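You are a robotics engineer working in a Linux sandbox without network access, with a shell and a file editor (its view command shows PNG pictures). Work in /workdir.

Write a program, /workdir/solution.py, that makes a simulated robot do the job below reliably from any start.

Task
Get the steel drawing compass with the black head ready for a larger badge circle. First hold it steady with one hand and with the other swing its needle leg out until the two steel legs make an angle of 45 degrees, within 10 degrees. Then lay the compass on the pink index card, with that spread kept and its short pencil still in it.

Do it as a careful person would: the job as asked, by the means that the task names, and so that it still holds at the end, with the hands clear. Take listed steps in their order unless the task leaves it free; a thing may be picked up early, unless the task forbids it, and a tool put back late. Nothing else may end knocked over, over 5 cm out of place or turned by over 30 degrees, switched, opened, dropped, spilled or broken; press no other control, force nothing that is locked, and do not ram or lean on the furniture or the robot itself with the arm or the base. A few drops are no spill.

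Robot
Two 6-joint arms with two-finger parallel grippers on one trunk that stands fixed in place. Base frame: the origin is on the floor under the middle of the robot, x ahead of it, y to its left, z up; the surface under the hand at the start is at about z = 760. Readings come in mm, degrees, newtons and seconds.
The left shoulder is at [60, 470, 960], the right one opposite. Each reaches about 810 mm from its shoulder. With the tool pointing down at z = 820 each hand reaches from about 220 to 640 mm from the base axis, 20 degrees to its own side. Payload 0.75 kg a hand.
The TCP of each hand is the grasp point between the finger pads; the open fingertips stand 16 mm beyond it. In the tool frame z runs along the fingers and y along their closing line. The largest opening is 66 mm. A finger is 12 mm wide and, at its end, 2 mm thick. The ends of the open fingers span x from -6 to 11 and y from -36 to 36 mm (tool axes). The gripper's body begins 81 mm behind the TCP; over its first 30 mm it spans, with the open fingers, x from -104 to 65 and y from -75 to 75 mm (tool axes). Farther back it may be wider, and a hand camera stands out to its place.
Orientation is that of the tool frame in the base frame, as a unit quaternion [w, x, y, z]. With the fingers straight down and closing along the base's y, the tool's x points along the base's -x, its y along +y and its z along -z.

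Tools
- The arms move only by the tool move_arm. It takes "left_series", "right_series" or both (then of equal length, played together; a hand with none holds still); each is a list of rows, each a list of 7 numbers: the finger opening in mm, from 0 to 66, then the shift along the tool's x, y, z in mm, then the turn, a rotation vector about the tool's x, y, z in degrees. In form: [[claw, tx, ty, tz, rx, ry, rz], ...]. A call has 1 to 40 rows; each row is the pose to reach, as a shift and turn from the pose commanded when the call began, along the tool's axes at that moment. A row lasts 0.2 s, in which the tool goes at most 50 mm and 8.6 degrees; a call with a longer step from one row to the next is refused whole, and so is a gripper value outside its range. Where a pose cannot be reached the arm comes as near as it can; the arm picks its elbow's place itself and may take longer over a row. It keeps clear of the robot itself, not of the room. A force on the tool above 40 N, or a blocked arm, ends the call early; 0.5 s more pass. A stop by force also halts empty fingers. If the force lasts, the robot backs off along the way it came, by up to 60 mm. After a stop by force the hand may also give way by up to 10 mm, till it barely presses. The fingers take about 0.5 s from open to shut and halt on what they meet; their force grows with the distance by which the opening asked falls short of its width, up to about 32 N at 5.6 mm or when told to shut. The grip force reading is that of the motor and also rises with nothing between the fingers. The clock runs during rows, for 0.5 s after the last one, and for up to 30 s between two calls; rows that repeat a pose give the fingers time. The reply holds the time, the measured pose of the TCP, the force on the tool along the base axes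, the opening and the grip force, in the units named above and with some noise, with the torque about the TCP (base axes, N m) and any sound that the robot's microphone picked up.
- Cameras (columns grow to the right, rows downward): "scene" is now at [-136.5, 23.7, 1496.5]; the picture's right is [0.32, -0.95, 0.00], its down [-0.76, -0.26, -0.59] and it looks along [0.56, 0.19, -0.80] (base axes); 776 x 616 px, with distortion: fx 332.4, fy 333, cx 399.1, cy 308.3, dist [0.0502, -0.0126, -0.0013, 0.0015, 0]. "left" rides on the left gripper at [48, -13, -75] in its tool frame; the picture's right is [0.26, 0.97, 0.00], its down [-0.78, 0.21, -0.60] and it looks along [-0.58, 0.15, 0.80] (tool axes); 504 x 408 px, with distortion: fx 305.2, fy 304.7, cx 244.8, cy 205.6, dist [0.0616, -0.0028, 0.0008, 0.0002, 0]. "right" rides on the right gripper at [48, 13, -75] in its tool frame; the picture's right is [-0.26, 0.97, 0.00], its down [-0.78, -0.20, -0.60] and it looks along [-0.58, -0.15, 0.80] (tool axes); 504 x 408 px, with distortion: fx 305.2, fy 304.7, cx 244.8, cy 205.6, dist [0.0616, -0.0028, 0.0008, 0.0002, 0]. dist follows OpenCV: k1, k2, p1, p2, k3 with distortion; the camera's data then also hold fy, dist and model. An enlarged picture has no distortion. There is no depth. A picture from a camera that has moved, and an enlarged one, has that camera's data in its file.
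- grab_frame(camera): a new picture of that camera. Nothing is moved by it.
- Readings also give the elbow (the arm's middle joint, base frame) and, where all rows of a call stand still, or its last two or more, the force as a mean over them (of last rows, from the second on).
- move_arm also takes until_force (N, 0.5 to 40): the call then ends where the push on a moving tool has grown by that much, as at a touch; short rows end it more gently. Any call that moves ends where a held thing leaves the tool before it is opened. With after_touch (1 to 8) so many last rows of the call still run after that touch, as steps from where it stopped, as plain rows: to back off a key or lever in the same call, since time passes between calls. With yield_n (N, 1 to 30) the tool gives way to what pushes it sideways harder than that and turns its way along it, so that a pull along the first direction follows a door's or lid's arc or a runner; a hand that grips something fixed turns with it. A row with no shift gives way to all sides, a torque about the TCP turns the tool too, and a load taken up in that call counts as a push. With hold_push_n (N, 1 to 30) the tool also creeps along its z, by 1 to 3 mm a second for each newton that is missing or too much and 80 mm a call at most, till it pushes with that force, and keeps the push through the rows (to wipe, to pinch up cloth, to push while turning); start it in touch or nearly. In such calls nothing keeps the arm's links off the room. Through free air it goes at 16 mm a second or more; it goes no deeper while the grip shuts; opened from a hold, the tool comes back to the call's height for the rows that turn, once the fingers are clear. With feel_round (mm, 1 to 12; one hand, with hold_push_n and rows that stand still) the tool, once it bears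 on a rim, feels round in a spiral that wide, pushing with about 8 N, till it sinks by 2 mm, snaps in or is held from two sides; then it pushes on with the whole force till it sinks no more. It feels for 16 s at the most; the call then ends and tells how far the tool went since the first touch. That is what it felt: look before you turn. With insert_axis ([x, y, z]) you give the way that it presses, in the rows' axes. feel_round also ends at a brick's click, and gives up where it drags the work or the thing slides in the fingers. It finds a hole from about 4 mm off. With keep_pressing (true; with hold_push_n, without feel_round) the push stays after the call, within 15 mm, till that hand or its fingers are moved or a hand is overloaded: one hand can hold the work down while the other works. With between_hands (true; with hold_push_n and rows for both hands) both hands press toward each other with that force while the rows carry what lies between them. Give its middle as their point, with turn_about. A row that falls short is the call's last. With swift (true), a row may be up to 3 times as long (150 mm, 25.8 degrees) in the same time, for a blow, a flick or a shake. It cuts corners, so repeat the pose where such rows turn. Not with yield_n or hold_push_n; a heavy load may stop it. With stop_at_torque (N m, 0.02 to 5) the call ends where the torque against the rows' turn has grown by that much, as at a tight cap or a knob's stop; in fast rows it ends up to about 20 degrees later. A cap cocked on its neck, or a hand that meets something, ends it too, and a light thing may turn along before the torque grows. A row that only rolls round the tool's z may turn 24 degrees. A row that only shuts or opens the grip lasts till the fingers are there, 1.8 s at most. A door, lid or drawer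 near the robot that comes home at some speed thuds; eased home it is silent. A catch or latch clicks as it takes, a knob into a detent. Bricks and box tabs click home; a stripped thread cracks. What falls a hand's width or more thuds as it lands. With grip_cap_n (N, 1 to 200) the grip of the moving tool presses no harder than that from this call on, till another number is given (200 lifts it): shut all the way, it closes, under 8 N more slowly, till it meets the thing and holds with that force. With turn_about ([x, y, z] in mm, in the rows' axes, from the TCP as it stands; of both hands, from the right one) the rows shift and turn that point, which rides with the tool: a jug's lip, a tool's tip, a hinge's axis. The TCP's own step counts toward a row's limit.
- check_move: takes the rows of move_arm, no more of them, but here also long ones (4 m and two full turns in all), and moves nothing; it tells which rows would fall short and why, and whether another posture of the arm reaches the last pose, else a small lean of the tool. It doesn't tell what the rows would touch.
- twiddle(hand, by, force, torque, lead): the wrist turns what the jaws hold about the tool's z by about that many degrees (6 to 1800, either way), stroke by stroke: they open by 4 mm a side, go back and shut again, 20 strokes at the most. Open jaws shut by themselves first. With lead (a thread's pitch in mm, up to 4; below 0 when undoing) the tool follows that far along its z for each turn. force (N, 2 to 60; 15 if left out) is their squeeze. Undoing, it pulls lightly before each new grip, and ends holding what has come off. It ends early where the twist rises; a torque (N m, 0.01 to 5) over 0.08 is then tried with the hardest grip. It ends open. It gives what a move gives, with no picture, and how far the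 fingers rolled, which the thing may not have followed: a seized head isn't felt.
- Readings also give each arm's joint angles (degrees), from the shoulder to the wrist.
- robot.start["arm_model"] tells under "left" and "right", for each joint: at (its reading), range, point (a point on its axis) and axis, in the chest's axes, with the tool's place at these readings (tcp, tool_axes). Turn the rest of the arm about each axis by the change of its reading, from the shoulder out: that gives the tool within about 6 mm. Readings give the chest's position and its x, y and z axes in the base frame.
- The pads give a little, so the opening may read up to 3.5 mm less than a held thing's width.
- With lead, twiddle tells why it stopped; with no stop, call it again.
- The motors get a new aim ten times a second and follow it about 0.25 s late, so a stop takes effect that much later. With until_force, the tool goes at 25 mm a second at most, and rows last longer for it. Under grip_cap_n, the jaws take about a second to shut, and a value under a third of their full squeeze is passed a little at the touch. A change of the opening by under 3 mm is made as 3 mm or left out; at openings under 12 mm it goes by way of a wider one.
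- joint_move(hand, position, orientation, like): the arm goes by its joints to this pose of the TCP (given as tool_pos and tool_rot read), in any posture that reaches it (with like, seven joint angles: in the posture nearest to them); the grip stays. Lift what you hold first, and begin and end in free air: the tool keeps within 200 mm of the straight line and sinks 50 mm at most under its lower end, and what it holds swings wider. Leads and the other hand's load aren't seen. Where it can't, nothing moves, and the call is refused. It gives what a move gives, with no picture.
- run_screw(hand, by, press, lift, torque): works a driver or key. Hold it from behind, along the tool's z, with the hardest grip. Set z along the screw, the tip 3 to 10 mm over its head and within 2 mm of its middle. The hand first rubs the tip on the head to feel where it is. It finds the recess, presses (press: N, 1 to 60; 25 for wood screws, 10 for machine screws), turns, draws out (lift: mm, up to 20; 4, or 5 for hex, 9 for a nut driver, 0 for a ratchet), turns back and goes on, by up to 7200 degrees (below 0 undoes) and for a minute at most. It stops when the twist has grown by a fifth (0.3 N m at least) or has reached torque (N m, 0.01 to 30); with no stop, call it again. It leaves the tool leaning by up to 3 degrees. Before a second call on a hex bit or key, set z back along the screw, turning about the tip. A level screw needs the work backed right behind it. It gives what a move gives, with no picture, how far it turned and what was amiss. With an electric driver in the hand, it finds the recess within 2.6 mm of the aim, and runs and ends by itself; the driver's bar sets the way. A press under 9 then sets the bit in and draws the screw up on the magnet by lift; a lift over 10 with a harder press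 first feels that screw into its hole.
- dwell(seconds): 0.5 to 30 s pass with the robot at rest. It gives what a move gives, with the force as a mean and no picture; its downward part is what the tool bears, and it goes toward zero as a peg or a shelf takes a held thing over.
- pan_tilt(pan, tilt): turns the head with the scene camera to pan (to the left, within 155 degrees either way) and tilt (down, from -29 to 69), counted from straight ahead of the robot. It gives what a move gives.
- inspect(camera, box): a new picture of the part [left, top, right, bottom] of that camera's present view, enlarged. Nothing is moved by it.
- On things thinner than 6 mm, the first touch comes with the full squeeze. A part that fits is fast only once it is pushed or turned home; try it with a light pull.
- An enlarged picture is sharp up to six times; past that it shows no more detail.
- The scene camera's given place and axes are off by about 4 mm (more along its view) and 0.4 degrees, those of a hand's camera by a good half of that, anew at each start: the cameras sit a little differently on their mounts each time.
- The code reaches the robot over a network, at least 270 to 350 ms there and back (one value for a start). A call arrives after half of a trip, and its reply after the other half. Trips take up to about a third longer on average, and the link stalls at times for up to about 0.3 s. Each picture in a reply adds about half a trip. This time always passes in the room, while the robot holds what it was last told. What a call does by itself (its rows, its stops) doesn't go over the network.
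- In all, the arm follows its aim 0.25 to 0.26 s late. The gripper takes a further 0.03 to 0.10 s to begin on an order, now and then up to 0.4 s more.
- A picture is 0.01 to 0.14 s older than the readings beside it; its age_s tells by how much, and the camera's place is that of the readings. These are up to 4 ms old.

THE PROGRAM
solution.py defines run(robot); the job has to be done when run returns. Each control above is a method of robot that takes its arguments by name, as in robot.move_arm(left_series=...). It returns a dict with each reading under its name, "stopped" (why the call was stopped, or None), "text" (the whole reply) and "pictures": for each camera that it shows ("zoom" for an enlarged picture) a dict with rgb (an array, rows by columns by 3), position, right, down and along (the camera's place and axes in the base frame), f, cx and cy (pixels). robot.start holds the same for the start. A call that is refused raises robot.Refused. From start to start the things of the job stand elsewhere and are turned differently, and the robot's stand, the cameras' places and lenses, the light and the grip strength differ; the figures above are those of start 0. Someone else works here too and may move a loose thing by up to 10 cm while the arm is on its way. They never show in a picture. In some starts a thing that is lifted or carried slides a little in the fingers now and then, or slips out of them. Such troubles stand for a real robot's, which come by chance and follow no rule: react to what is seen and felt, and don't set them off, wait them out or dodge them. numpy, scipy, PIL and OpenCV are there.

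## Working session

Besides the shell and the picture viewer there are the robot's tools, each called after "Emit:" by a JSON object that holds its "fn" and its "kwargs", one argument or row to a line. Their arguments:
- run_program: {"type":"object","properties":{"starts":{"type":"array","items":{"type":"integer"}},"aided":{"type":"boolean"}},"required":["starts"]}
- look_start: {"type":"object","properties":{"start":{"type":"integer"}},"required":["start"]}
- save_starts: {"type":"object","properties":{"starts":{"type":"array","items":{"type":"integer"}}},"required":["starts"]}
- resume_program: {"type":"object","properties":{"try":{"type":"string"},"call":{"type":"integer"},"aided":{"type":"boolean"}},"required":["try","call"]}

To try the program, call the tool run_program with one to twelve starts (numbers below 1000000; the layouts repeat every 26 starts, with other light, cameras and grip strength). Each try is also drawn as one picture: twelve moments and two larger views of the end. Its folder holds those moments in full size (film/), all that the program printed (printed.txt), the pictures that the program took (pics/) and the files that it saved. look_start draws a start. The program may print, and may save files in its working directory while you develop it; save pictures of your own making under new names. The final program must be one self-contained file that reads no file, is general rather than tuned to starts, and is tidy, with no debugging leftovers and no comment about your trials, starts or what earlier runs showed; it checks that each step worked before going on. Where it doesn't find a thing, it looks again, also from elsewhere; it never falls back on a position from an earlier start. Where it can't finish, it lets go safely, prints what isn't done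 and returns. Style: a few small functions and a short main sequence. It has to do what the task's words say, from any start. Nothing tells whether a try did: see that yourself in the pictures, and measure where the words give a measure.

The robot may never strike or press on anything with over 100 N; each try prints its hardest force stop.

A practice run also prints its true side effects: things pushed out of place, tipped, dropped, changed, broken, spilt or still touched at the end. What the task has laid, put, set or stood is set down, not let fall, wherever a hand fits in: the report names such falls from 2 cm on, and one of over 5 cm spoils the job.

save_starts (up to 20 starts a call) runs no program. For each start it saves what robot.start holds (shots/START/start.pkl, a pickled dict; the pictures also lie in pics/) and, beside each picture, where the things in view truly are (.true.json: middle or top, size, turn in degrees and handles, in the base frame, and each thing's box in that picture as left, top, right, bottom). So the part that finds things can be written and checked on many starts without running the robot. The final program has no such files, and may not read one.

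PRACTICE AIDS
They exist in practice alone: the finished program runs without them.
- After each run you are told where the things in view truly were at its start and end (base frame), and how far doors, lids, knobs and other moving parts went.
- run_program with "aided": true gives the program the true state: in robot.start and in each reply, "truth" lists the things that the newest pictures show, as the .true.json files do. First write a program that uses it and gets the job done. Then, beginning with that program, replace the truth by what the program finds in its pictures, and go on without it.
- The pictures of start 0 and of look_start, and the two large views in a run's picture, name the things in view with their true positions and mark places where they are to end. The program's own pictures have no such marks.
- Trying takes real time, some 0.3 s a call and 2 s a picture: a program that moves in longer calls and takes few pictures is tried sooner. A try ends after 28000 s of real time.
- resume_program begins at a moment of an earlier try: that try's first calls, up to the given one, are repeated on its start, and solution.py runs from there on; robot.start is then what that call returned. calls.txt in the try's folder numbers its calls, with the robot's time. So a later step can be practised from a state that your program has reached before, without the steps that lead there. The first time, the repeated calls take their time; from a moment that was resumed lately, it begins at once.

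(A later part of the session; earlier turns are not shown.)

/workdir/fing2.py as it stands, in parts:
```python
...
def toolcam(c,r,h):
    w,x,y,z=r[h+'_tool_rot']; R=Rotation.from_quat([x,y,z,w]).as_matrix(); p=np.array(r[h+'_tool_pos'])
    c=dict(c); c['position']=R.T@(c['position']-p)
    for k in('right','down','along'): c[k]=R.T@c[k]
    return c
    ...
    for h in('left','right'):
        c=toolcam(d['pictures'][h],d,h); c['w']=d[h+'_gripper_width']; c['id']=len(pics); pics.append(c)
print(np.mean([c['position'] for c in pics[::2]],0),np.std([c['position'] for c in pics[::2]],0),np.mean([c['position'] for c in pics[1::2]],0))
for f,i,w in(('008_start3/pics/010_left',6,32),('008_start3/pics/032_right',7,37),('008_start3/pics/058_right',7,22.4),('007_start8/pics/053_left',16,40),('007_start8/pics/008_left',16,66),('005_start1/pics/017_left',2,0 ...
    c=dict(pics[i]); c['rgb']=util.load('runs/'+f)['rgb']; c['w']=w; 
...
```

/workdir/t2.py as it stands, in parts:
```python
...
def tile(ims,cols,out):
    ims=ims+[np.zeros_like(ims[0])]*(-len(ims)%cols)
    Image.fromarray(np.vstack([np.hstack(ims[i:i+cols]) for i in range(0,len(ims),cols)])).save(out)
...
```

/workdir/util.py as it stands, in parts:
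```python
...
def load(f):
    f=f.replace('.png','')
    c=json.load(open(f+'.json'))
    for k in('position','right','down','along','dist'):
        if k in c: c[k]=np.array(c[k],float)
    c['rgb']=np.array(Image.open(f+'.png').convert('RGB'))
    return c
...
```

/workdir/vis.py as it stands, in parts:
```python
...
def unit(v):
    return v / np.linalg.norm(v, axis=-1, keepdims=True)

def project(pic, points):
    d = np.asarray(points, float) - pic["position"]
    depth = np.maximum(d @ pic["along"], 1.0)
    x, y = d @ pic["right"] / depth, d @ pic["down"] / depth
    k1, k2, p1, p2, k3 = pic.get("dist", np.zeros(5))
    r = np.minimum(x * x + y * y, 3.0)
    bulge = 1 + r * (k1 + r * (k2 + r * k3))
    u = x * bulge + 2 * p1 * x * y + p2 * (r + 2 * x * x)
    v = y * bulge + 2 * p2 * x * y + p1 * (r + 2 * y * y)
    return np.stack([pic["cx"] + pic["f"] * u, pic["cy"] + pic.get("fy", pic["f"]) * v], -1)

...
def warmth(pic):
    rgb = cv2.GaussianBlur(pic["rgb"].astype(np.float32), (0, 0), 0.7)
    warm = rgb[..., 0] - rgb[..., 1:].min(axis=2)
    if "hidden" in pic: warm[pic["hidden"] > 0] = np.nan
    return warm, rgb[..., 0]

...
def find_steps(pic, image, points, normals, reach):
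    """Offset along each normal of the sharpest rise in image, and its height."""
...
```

```bash
cd /workdir && cat t1.py t2.py && cat runs/008_start3/printed.txt | cut -c1-220 | head -120; ls runs/008_start3/pics | head -60
```

```text
from vis import *
import pickle,json,time
np.set_printoptions(precision=2,suppress=True,linewidth=200)
poses=[(turn([0,0,a])@turn([f,0,0]),s) for a in range(0,360,10) for f in(0,180) for s in(24,45)]
for s in range(26):
    d=pickle.load(open(f'shots/{s}/start.pkl','rb'))
    T={t['name']:t for c in['scene','left','right'] for t in json.load(open(f'shots/{s}/pics/000_{c}.true.json'))['things']}
    t0=time.time()
    f=match_compass(d['pictures']['scene'],np.array([500,0,765.]),(380,900),2.0,poses,4)
    piv=np.array(T['compass head']['pivot'])
    print(s,round(time.time()-t0,1),[(int(np.linalg.norm(c.pivot-piv)),round(float(q),3),int(np.degrees(np.arctan2(c.axes[1,0],c.axes[0,0]))),int(c.axes[2,2]),c.spread) for c,q in f])
from vis import *
import vis,util,sys
from PIL import Image
np.set_printoptions(precision=1,suppress=True,linewidth=200)
def draw(pic,c,dbg,label,size=(600,480)):
    uv=project(pic,dbg['points']); lo=np.maximum(uv.min(0)-15,0); hi=np.minimum(uv.max(0)+15,pic['rgb'].shape[1::-1])
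    if (hi-lo).min()<10: lo=np.zeros(2);hi=np.array(pic['rgb'].shape[1::-1],float)
    s=min(size[0]/(hi[0]-lo[0]),size[1]/(hi[1]-lo[1]))
    im=cv2.warpAffine(pic['rgb'],np.array([[s,0,-lo[0]*s],[0,s,-lo[1]*s]]),size,flags=cv2.INTER_CUBIC)
    for p,g,se in zip(uv,dbg['good'],dbg['seen']):
        cv2.circle(im,tuple(np.int32((p-lo)*s)),1,(0,255,0) if g else (255,0,0) if se else (0,0,255),-1)
    cv2.putText(im,label,(3,14),0,.45,(255,255,0))
    return im
def tile(ims,cols,out):
    ims=ims+[np.zeros_like(ims[0])]*(-len(ims)%cols)
    Image.fromarray(np.vstack([np.hstack(ims[i:i+cols]) for i in range(0,len(ims),cols)])).save(out)
def head(c): return np.degrees(np.arctan2(c.axes[1,0],c.axes[0,0]))
CASES=[('006_start1/pics/002_zoom',[380,80,765],-17.5,23.6),('005_start1/pics/003_left',[380,80,765],-17.5,23.6),('005_start1/pics/006_left',[380,80,765],-17.5,23.6),
('005_start1/pics/009_left',[380,80,765],-17.5,23.6),('005_start1/pics/012_left',[380,80,765],-17.5,23.6),('007_start8/pics/006_left',[430,80,765],-17.5,23.6),('007_start8/pics/008_left',[430,80,765],-17.5,23.6),('007_start1/pics/008_left',[380,80,765],-17.5,23.6),
('008_start3/pics/010_left',[380,80,765],-17.5,23.6),('008_start3/pics/028_left',[343,-51,793],-46,23.6),('008_start3/pics/036_right',[343,-51,793],-46,23.6),('008_start3/pics/058_right',[343,-51,793],-46,40.5),('008_start3/pics/059_left',[343,-51,793],-46,40.5),('008_start3/pics/069_left',[343,-51,765],-47,40.5),('008_start3/pics/060_zoom',[343,-51,793],-46,40.5),('008_start3/pics/055_right',[343,-51,793],-46,40.5)]
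if __name__=='__main__':
  ims=[]
  for f,piv,h,s in CASES:
    pic=util.load('runs/'+f); piv=np.array(piv,float)
    poses=[(turn([0,0,h+a]),sp) for a in range(-12,13,4) for sp in(s-6,s,s+6)]
    (g,q),=match_compass(pic,piv+turn([0,0,h])@MIDDLE,(90,90),1.0,poses)
    dbg={}
    c,parts,frac=fit_compass(pic,g,1 if 'zoom' in f else 5,debug=dbg)
    print(f[-13:],round(float(q),2),'d',c.pivot-piv,'h',round(head(c)-h,1),'up',c.axes[:,2]*57.3,'s',round(c.spread-s,1),round(frac,2),parts)
    ims.append(draw(pic,c,dbg,f,(450,400)))
  tile(ims,4,'pics/m.png')
r 1.9 [ 299.  -249.2  950.1] q [ 43.  -1. 113.  -0.  70.  43.] F [12. 13.  1.] w 66.0 0.0  
[150, -100, 740] right hand would fall short: row 2 (row 2: the arm would meet the robot's body; short by 105.0 mm and 0.0 degrees; no clear posture reaches the last pose from here)
[100, -100, 740] right hand would fall short: row 2 (row 2: the arm would meet the robot's body; short by 106.0 mm and 0.0 degrees; no clear posture reaches the last pose from here)
[220, -100, 740] right hand would fall short: row 2 (row 2: the arm would meet the robot's body; short by 19.0 mm and 0.0 degrees; no clear posture reaches the last pose from here; it does with the tool turned by [0.0, 1
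[260, -100, 740] every row is in reach
l 10.3 [372.7  85.  823.8] q [  59.   28.  103.  -38.   33. -110.] F [  8. -14.  -5.] w 32.0 0.1  
l 11.8 [375.1  81.  809.9] q [  59.   30.  103.  -43.   30. -104.] F [ 2. -6.  6.] w 32.0 0.0  
   err [ 0.9 -0.8  6. ] [ 0.1 -0.4  0. ]
l 12.9 [374.   81.5 804.3] q [  59.   31.  103.  -42.   29. -105.] F [ 2. -4.  5.] w 32.0 0.0  
   err [-0.2 -0.3  0.4] [-0.   0.2 -0. ]
   TRUTH {'name': 'compass needle leg', 'handles': [[430.0, 75.0, 763.0]], 'axis': [0.05, 0.07, 1.0], 'pivot': [380.0, 80.0, 765.0], 'now': 23.6}
   TRUTH {'name': 'compass head', 'axis': [0.05, 0.07, 1.0], 'pivot': [380.0, 80.0, 765.0], 'now': 11.8}
l 15.0 [373.7  82.2 775.6] q [ 59.  35. 104. -48.  26. -98.] F [ 0. -4.  6.] w 31.9 0.0  
   err [-0.5  0.4  0.7] [-0.1  0.2  0.1]
   TRUTH {'name': 'compass needle leg', 'handles': [[430.0, 75.0, 763.0]], 'axis': [0.05, 0.07, 1.0], 'pivot': [380.0, 80.0, 765.0], 'now': 23.6}
   TRUTH {'name': 'compass head', 'axis': [0.05, 0.07, 1.0], 'pivot': [380.0, 80.0, 765.0], 'now': 11.8}
l 16.9 [373.3  81.5 775.2] q [ 59.  35. 104. -48.  26. -98.] F [-1.  0.  6.] w 15.4 30.4  
   TRUTH {'name': 'compass needle leg', 'handles': [[429.0, 71.0, 765.0]], 'axis': [0.01, 0.0, 1.0], 'pivot': [380.0, 77.0, 766.0], 'now': 23.6}
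   TRUTH {'name': 'compass head', 'axis': [0.01, 0.0, 1.0], 'pivot': [380.0, 77.0, 766.0], 'now': 11.8}
l 19.1 [371.3  88.8 788.6] q [  58.   33.  103.  -42.   29. -105.] F [ 4. -7. -9.] w 15.4 29.8  
   err [ -2.9   7.  -15.3] [2.1 1.2 0. ]
l 20.4 [375.8  82.8 803.7] q [  58.   31.  104.  -44.   29. -103.] F [ 6. -9. -7.] w 15.4 29.8  
   err [ 1.6  1.  -0.2] [-0.2 -0.2  0.2]
l 21.5 [374.7  82.9 803.9] q [  58.   31.  104.  -43.   29. -104.] F [  3.  -4. -10.] w 15.4 29.6  
   err [0.5 1.1 0. ] [-0.1 -0.  -0. ]
l 22.8 [371.7  82.6 801.5] q [  59.   31.  104.  -43.   29. -104.] F [-5. 10.  4.] w 15.4 29.7  
   err [-2.5  0.8 -2.4] [0.4 0.2 0.2]
l 24.0 [373.1  82.7 802.5] q [  59.   31.  104.  -42.   29. -104.] F [-2.  2. -8.] w 15.4 30.3  
   err [-1.1  0.9 -1.4] [ 0.2  0.3 -0.1]
l 25.2 [373.6  82.5 803.4] q [  59.   31.  103.  -42.   29. -105.] F [ -2.   3. -10.] w 15.4 30.2  
   err [-0.6  0.7 -0.5] [0.2 0.3 0. ]
   TRUTH {'name': 'compass needle leg', 'handles': [[430.0, 72.0, 795.0]], 'axis': [-0.02, 0.0, 1.0], 'pivot': [380.0, 78.0, 794.0], 'now': 23.6}
   TRUTH {'name': 'compass head', 'axis': [-0.02, 0.0, 1.0], 'pivot': [380.0, 78.0, 794.0], 'now': 11.8}
l 27.8 [339.5 -39.4 803.7] q [  65.   41.   84.  -21.   29. -145.] F [-9. 19.  3.] w 15.4 30.4  
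l 28.9 [341.9 -42.5 803.5] q [  65.   41.   83.  -22.   29. -143.] F [-4.  9.  5.] w 15.4 30.0  
   err [ 3.   1.4 -0.4] [ 0.3 -0.4  0.3]
l 30.2 [338.3 -43.7 803. ] q [  65.   41.   83.  -21.   29. -143.] F [  8. -16.  -7.] w 15.4 29.8  
   err [-0.6  0.2 -0.9] [0.1 0.  0.5]
   TRUTH {'name': 'compass needle leg', 'handles': [[384.0, -79.0, 794.0]], 'axis': [-0.02, 0.01, 1.0], 'pivot': [343.0, -51.0, 793.0], 'now': 23.6}
   TRUTH {'name': 'compass head', 'axis': [-0.02, 0.01, 1.0], 'pivot': [343.0, -51.0, 793.0], 'now': 11.8}
   TRUTH {'name': 'compass needle leg', 'handles': [[384.0, -79.0, 794.0]], 'axis': [-0.02, 0.01, 1.0], 'pivot': [343.0, -51.0, 793.0], 'now': 23.6}
   TRUTH {'name': 'compass head', 'axis': [-0.02, 0.01, 1.0], 'pivot': [343.0, -51.0, 793.0], 'now': 11.8}
r 33.9 [437.3 -88.9 861.9] q [36. 57. 41. 26. 98. 60.] F [-28. -18.  -1.] w 37.0 0.0  
   TRUTH {'name': 'compass needle leg', 'handles': [[384.0, -79.0, 794.0]], 'axis': [-0.02, 0.01, 1.0], 'pivot': [343.0, -51.0, 793.0], 'now': 23.6}
   TRUTH {'name': 'compass head', 'axis': [-0.02, 0.01, 1.0], 'pivot': [343.0, -51.0, 793.0], 'now': 11.8}
r 36.0 [409.3 -81.3 808.2] q [38. 57. 51. 26. 89. 59.] F [26. 19. -6.] w 37.0 0.1  
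   err [ -2.5  -5.  -16.4] [-1.8  1.8 -0.1]
r 37.3 [412.2 -75.8 824. ] q [39. 55. 52. 26. 88. 59.] F [26. 20. -5.] w 37.0 0.0  
   err [ 0.4  0.5 -0.6] [-0.3 -0.1 -0.2]
   TRUTH {'name': 'compass needle leg', 'handles': [[384.0, -79.0, 794.0]], 'axis': [-0.02, 0.01, 1.0], 'pivot': [343.0, -51.0, 793.0], 'now': 23.6}
   TRUTH {'name': 'compass head', 'axis': [-0.02, 0.01, 1.0], 'pivot': [343.0, -51.0, 793.0], 'now': 11.8}
r 39.7 [401.6 -73.3 800.2] q [39. 55. 56. 27. 84. 57.] F [-5. -5.  5.] w 37.0 0.1  
   err [-1.1 -1.   0.6] [ 0.2 -0.1  0.2]
r 40.8 [400.5 -73.9 799.2] q [39. 56. 55. 27. 85. 57.] F [-21. -18.   3.] w 37.0 0.1  
   err [-2.2 -1.6 -0.4] [-0.5  0.9  0. ]
r 42.3 [402.5 -71.4 803.2] q [40. 55. 55. 27. 84. 57.] F [19. 16. -6.] w 37.0 0.0  
   err [-0.2  0.9  3.6] [ 0.2 -0.4  0.1]
r 43.7 [402.1 -71.3 801.2] q [39. 56. 55. 27. 84. 57.] F [-15. -11.   4.] w 37.0 0.1  
   err [-0.6  1.   1.6] [ 0.4  0.  -0.1]
r 45.0 [402.  -71.7 799. ] q [39. 56. 55. 27. 84. 57.] F [-21. -17.   3.] w 37.0 0.0  
   err [-0.7  0.6 -0.6] [0.2 0.2 0. ]
   TRUTH {'name': 'compass needle leg', 'handles': [[384.0, -79.0, 794.0]], 'axis': [-0.02, 0.01, 1.0], 'pivot': [343.0, -51.0, 793.0], 'now': 23.6}
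   TRUTH {'name': 'compass head', 'axis': [-0.02, 0.01, 1.0], 'pivot': [343.0, -51.0, 793.0], 'now': 11.8}
   TRUTH {'name': 'compass needle leg', 'handles': [[384.0, -79.0, 794.0]], 'axis': [-0.02, 0.01, 1.0], 'pivot': [343.0, -51.0, 793.0], 'now': 23.6}
   TRUTH {'name': 'compass head', 'axis': [-0.02, 0.01, 1.0], 'pivot': [343.0, -51.0, 793.0], 'now': 11.8}
   TRUTH {'name': 'compass needle leg', 'handles': [[384.0, -79.0, 794.0]], 'axis': [-0.02, 0.01, 1.0], 'pivot': [343.0, -51.0, 793.0], 'now': 23.6}
   TRUTH {'name': 'compass head', 'axis': [-0.02, 0.01, 1.0], 'pivot': [343.0, -51.0, 793.0], 'now': 11.8}
r 48.1 [402.4 -71.8 798.6] q [39. 56. 55. 27. 85. 57.] F [-19. -15.   3.] w 24.1 0.2  
left [337.9 -43.9 803. ] [  8.2 -16.8  -7.1]
   TRUTH {'name': 'compass needle leg', 'handles': [[385.0, -78.0, 794.0]], 'axis': [-0.02, 0.01, 1.0], 'pivot': [343.0, -51.0, 793.0], 'now': 26.0}
   TRUTH {'name': 'compass head', 'axis': [-0.02, 0.01, 1.0], 'pivot': [343.0, -51.0, 793.0], 'now': 13.0}
r 50.0 [402.5 -72.  798.5] q [39. 56. 55. 27. 85. 57.] F [-18. -14.   3.] w 14.1 0.3  
left [337.9 -43.9 803. ] [  7.9 -15.3  -6.7]
   TRUTH {'name': 'compass needle leg', 'handles': [[387.0, -75.0, 794.0]], 'axis': [-0.02, 0.01, 1.0], 'pivot': [343.0, -51.0, 793.0], 'now': 34.1}
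   TRUTH {'name': 'compass head', 'axis': [-0.02, 0.01, 1.0], 'pivot': [343.0, -51.0, 793.0], 'now': 17.1}
r 52.0 [402.5 -72.1 798.5] q [39. 56. 54. 27. 85. 57.] F [-11. -10.   2.] w 6.4 0.8  
left [337.9 -43.9 803. ] [  7.6 -16.2  -6.8]
   TRUTH {'name': 'compass needle leg', 'handles': [[388.0, -73.0, 794.0]], 'axis': [-0.02, 0.01, 1.0], 'pivot': [343.0, -51.0, 793.0], 'now': 40.5}
   TRUTH {'name': 'compass head', 'axis': [-0.02, 0.01, 1.0], 'pivot': [343.0, -51.0, 793.0], 'now': 20.3}
r 54.0 [402.5 -72.1 798.5] q [39. 56. 55. 27. 85. 57.] F [-12. -10.   4.] w 22.4 0.1  
   TRUTH {'name': 'compass needle leg', 'handles': [[388.0, -73.0, 794.0]], 'axis': [-0.02, 0.01, 1.0], 'pivot': [343.0, -51.0, 793.0], 'now': 40.6}
   TRUTH {'name': 'compass head', 'axis': [-0.02, 0.01, 1.0], 'pivot': [343.0, -51.0, 793.0], 'now': 20.3}
r 56.7 [419.4 -79.7 834.5] q [38. 56. 49. 26. 91. 59.] F [-3. -2. -8.] w 22.4 0.1  
   err [-1.5  0.7 -5.1] [-0.3  0.3  0.2]
r 57.7 [422.2 -80.  839.9] q [38. 55. 48. 26. 92. 59.] F [-3. -1. -8.] w 22.4 0.1  
   err [1.3 0.4 0.3] [-0.2 -0.1 -0.3]
   TRUTH {'name': 'compass needle leg', 'handles': [[388.0, -73.0, 794.0]], 'axis': [-0.02, 0.0, 1.0], 'pivot': [343.0, -51.0, 793.0], 'now': 40.5}
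   TRUTH {'name': 'compass head', 'axis': [-0.02, 0.0, 1.0], 'pivot': [343.0, -51.0, 793.0], 'now': 20.3}
   TRUTH {'name': 'compass needle leg', 'handles': [[388.0, -73.0, 794.0]], 'axis': [-0.02, 0.0, 1.0], 'pivot': [343.0, -51.0, 793.0], 'now': 40.5}
   TRUTH {'name': 'compass head', 'axis': [-0.02, 0.0, 1.0], 'pivot': [343.0, -51.0, 793.0], 'now': 20.3}
   TRUTH {'name': 'compass needle leg', 'handles': [[388.0, -73.0, 794.0]], 'axis': [-0.02, 0.0, 1.0], 'pivot': [343.0, -51.0, 793.0], 'now': 40.5}
   TRUTH {'name': 'compass head', 'axis': [-0.02, 0.0, 1.0], 'pivot': [343.0, -51.0, 793.0], 'now': 20.3}
r 62.4 [ 352.6 -297.9  946.7] q [19. 15. 98. 20. 91. 39.] F [16.  6. -3.] w 22.4 0.0  
l 64.3 [337.8 -44.9 775.4] q [  65.   44.   84.  -23.   25. -141.] F [ 2. -5.  6.] w 15.4 30.3  
   err [-1.1 -1.   0.5] [-0.5  0.1 -0. ]
l 65.4 [338.1 -44.5 775.2] q [  65.   44.   84.  -23.   25. -141.] F [-6. 15.  6.] w 15.4 29.4  
   err [-0.8 -0.6  0.3] [-0.4  0.  -0. ]
l 66.9 [340.5 -42.3 775.3] q [  65.   44.   83.  -24.   26. -141.] F [-9. 19.  7.] w 26.4 0.1  
   TRUTH {'name': 'compass needle leg', 'handles': [[388.0, -74.0, 763.0]], 'axis': [0.08, 0.05, 1.0], 'pivot': [343.0, -51.0, 765.0], 'now': 40.5}
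   TRUTH {'name': 'compass head', 'axis': [0.08, 0.05, 1.0], 'pivot': [343.0, -51.0, 765.0], 'now': 20.2}
l 69.1 [337.6 -35.6 817.2] q [  65.   39.   83.  -18.   34. -147.] F [  0.   4. -10.] w 26.4 0.1  
   TRUTH {'name': 'compass needle leg', 'handles': [[388.0, -74.0, 763.0]], 'axis': [0.08, 0.05, 1.0], 'pivot': [343.0, -51.0, 765.0], 'now': 40.5}
   TRUTH {'name': 'compass head', 'axis': [0.08, 0.05, 1.0], 'pivot': [343.0, -51.0, 765.0], 'now': 20.2}
000_left.json
000_left.png
000_right.json
000_right.png
000_scene.json
000_scene.png
010_left.json
010_left.png
012_left.json
012_left.png
015_left.json
015_left.png
023_left.json
023_left.png
028_left.json
028_left.png
029_zoom.json
029_zoom.png
032_right.json
032_right.png
036_right.json
036_right.png
043_right.json
043_right.png
044_left.json
044_left.png
045_zoom.json
045_zoom.png
048_right.json
048_right.png
050_right.json
050_right.png
052_right.json
052_right.png
055_right.json
055_right.png
058_right.json
058_right.png
059_left.json
059_left.png
060_zoom.json
060_zoom.png
067_left.json
067_left.png
069_left.json
069_left.png
```

View /workdir/runs/008_start3/film.png

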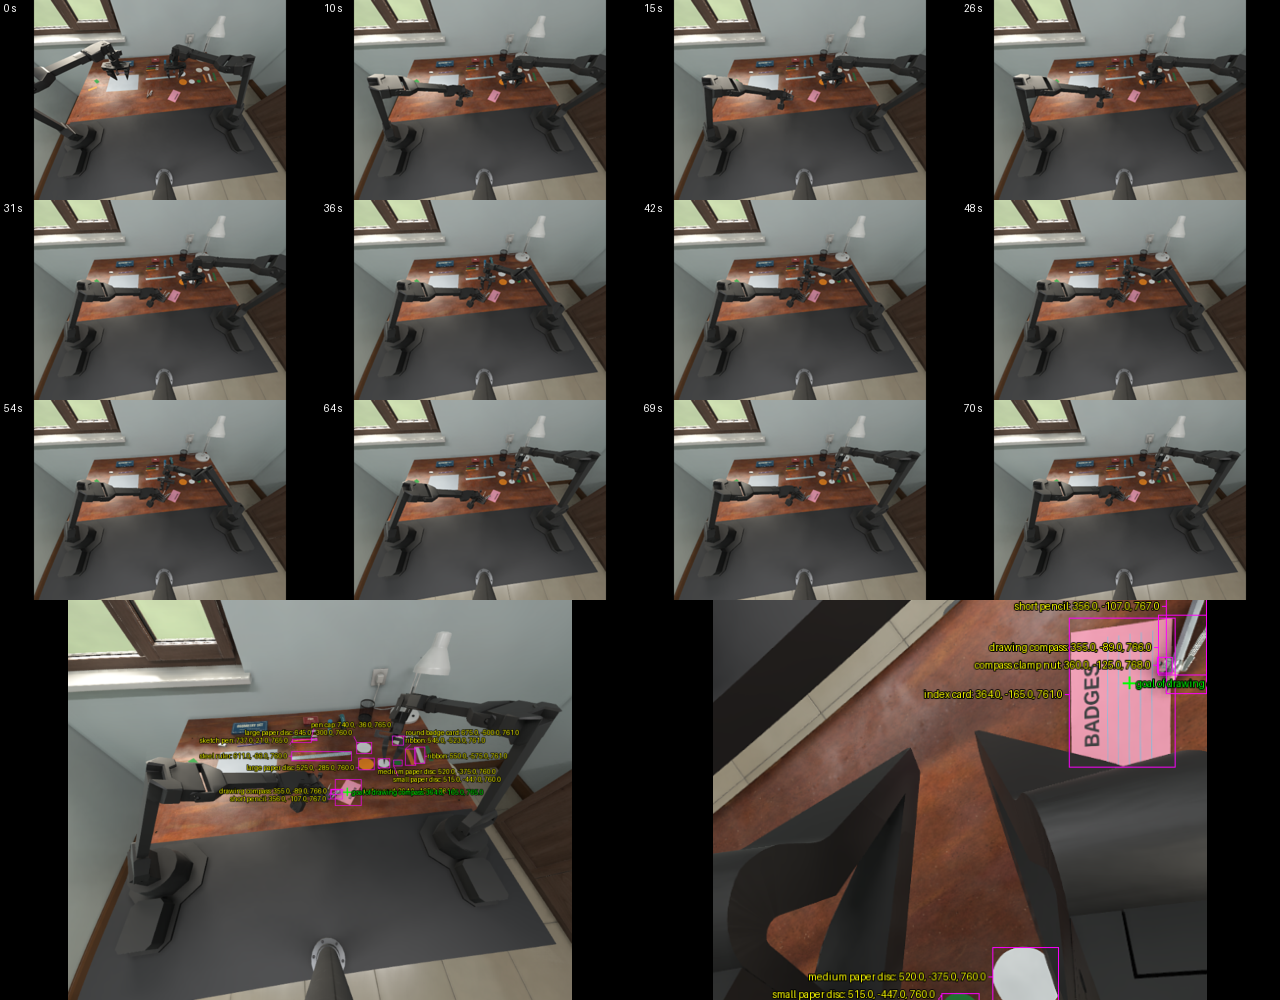

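View /workdir/pics/m.png

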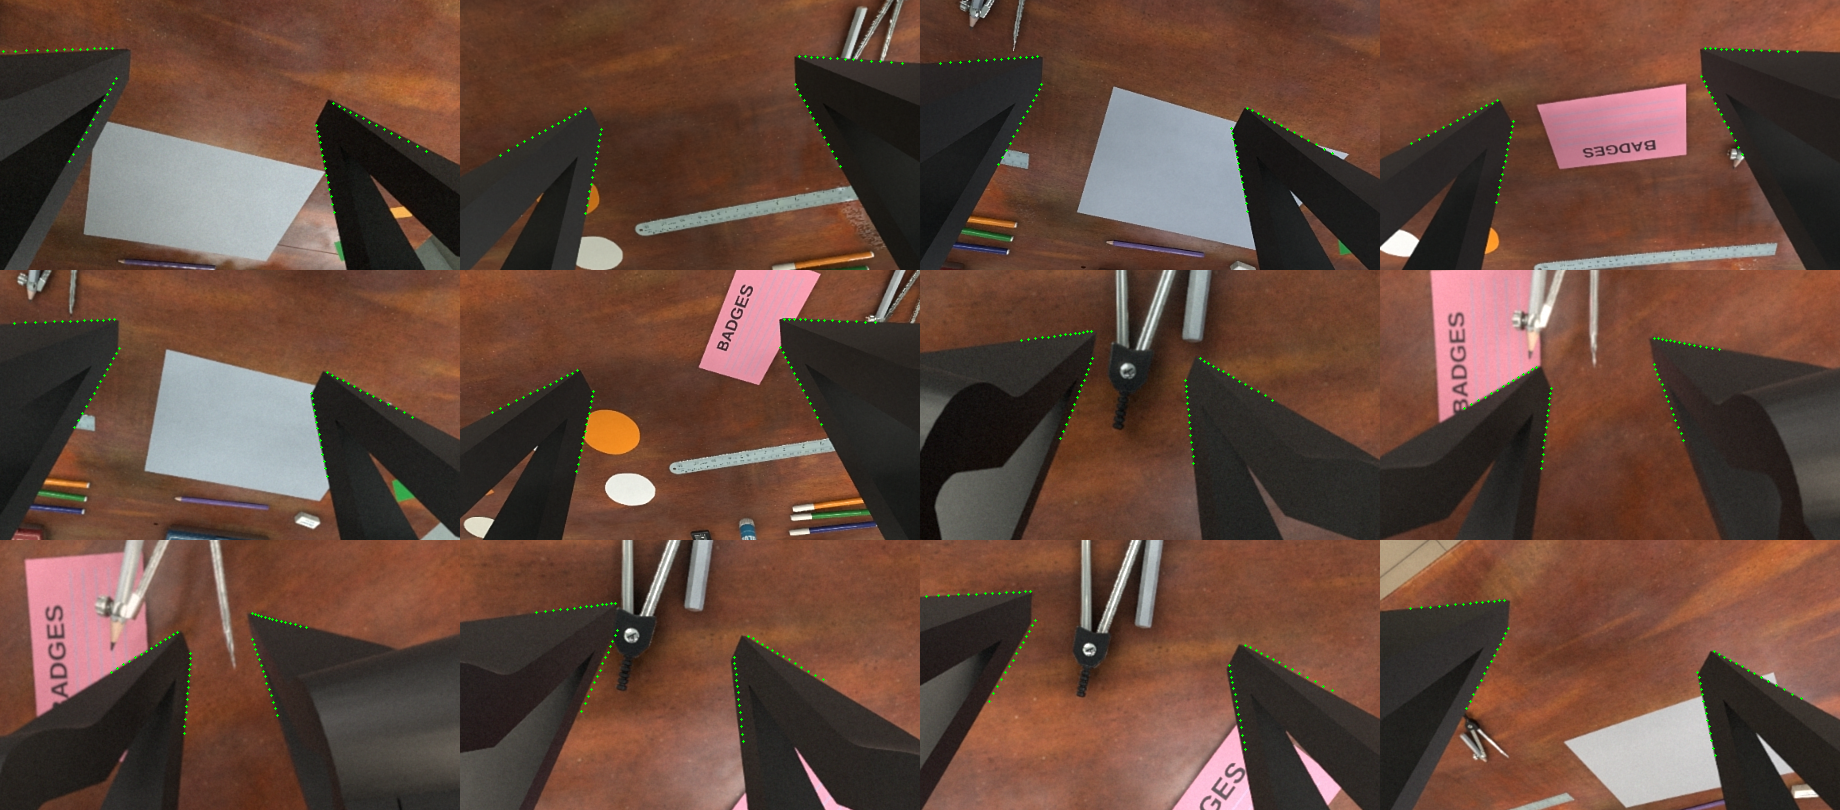

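```bash
cd /workdir && cat > fing3.py <<'EOF'
from vis import *
import util,pickle,glob
from t2 import tile
np.set_printoptions(precision=2,suppress=True,linewidth=200)
def toolcam(c,r,h):
    w,x,y,z=r[h+'_tool_rot']; R=Rotation.from_quat([x,y,z,w]).as_matrix(); p=np.array(r[h+'_tool_pos'])
    c=dict(c); c['position']=R.T@(c['position']-p)
    for k in('right','down','along'): c[k]=R.T@c[k]
    return c
pics=[]
for s in range(26):
    d=pickle.load(open(f'shots/{s}/start.pkl','rb'))
    for h in('left','right'):
        c=toolcam(d['pictures'][h],d,h); c['w']=d[h+'_gripper_width']; c['id']=len(pics); pics.append(c)
for f,i,w in(('008_start3/pics/010_left',6,32),('008_start3/pics/032_right',7,37),('008_start3/pics/058_right',7,22.4),('007_start8/pics/053_left',16,40),('007_start8/pics/008_left',16,66)):
    c=dict(pics[i]); c['rgb']=util.load('runs/'+f)['rgb']; c['w']=w; pics+= [c]*3
for c in pics:
    warm,red=warmth(c); c['im']=np.clip(np.maximum((warm-10)/25,(red-80)/40),0,1)
def edges(M,w,eye):
    P=[];N=[]
    for s in(-1,1):
        E=(M+[0,w/2,0])*[1,s,1]
        for a,b in E:
            p=a+np.linspace(.06,1,14)[:,None]*(b-a); n=unit(np.cross(b-a,p-eye))
            P.append(p);N.append(n*np.sign(((p-E.mean((0,1)))*n).sum(1))[:,None])
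    return np.vstack(P),np.vstack(N)
mk=lambda m:np.array([[[m[0],m[1],16],[m[2],m[3],-14]],[[m[4],m[5],16],[m[6],m[7],-14]]])
m=np.array([-0.4,-.36,-11.7,2.8,7.45,.8,13.75,13.4]); T=np.zeros((52,3))
from scipy.optimize import least_squares
for reach in(7,5,3,2,1.5,1,1):
    obs=[]
    for c in pics:
        cc=dict(c,position=c['position']+T[c['id']]); P,N=edges(mk(m),c['w'],cc['position'])
        o,rise,seen=find_steps(cc,c['im'],P,N,reach); obs.append((P+o[:,None]*N-T[c['id']],N,np.clip(rise/.5,0,1)*seen))
    def res(x):
        TT=x[8:].reshape(-1,3); r=[]
        for c,(Q,N,w) in zip(pics,obs):
            P,_=edges(mk(x[:8]),c['w'],c['position']); r.append(((P-TT[c['id']]-Q)*N).sum(1)*w)
        return np.r_[np.concatenate(r),TT.ravel()*.1,TT.mean(0)*5,x[1]*.3,x[3]*.3]
    x=np.r_[m,T.ravel()]; r0=res(x); Jm=np.column_stack([res(x+e)-r0 for e in np.eye(len(x))]); d=np.zeros(len(x))
    for _ in range(8):
        w=1/(1+((r0+Jm@d)/(reach/3))**2); w[-161:]=1
        d=-np.linalg.solve(Jm.T*w@Jm,Jm.T*w@r0)
    x+=d; m=x[:8];T=x[8:].reshape(-1,3)
    print(reach,m,T.std(0),np.median(np.abs(res(x))))
print(T.min(0),T.max(0),T[[2,6,7,16]]); print(T[::2].mean(0),T[1::2].mean(0))
print(np.round([np.mean(np.abs(r)<.4) for r in res(x)[:56*len(pics)].reshape(-1,56)],2))
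ims=[]
for c in pics[:6]+pics[52::3]+pics[12:14]+pics[20:23]:
    cc=dict(c,position=c['position']+T[c['id']]); P,N=edges(mk(m),c['w'],cc['position']); im=c['rgb'].copy()
    for p in project(cc,P): cv2.circle(im,tuple(np.int32(p+.5)),1,(0,255,0),-1)
    ims.append(im[60:330,20:480])
tile(ims,4,'pics/m.png')
EOF
time python fing3.py
```

```text
7 [ -2.19   0.42 -13.17   3.25   6.9    2.    12.9   15.82] [1.88 1.84 2.79] 0.09341409006360774
5 [ -2.74   0.55 -13.37   3.38   6.59   3.22  12.81  15.97] [1.96 1.85 2.8 ] 0.07793276273048444
3 [ -2.71   0.53 -13.39   3.4    6.58   3.22  12.83  15.92] [1.96 1.84 2.78] 0.06463891330500668
2 [ -2.71   0.53 -13.4    3.4    6.61   3.12  12.85  15.89] [1.96 1.84 2.76] 0.062058897295706884
1.5 [ -2.71   0.53 -13.43   3.42   6.64   3.04  12.86  15.86] [1.96 1.84 2.74] 0.07833876569190851
1 [ -2.69   0.52 -13.43   3.41   6.65   2.99  12.87  15.81] [1.96 1.84 2.72] 0.05738881540180944
1 [ -2.68   0.51 -13.42   3.41   6.65   3.    12.87  15.79] [1.96 1.84 2.72] 0.05805260173726831
[-5.21 -3.97 -6.47] [5.42 4.92 6.28] [[ 1.38  1.21 -1.29]
 [-1.4   2.24 -0.75]
 [ 0.65  1.92  1.58]
 [ 0.02  4.14  1.81]]
[ 0.2   1.25 -0.77] [-0.2  -0.38  0.77]
[0.98 0.95 1.   0.98 1.   1.   1.   0.96 0.96 1.   0.96 1.   1.   0.98 1.   1.   0.98 0.93 0.98 0.98 1.   1.   0.79 0.96 1.   0.96 1.   0.98 1.   0.91 1.   0.98 0.98 1.   1.   0.93 0.95 1.   1.
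 0.96 0.95 1.   1.   0.89 1.   0.89 0.91 0.95 0.98 1.   1.   0.96 1.   1.   1.   0.98 0.98 0.98 1.   1.   1.   1.   1.   1.   1.   1.   1.  ]
real	0m15.444s
user	0m15.897s
sys	0m0.269s
```

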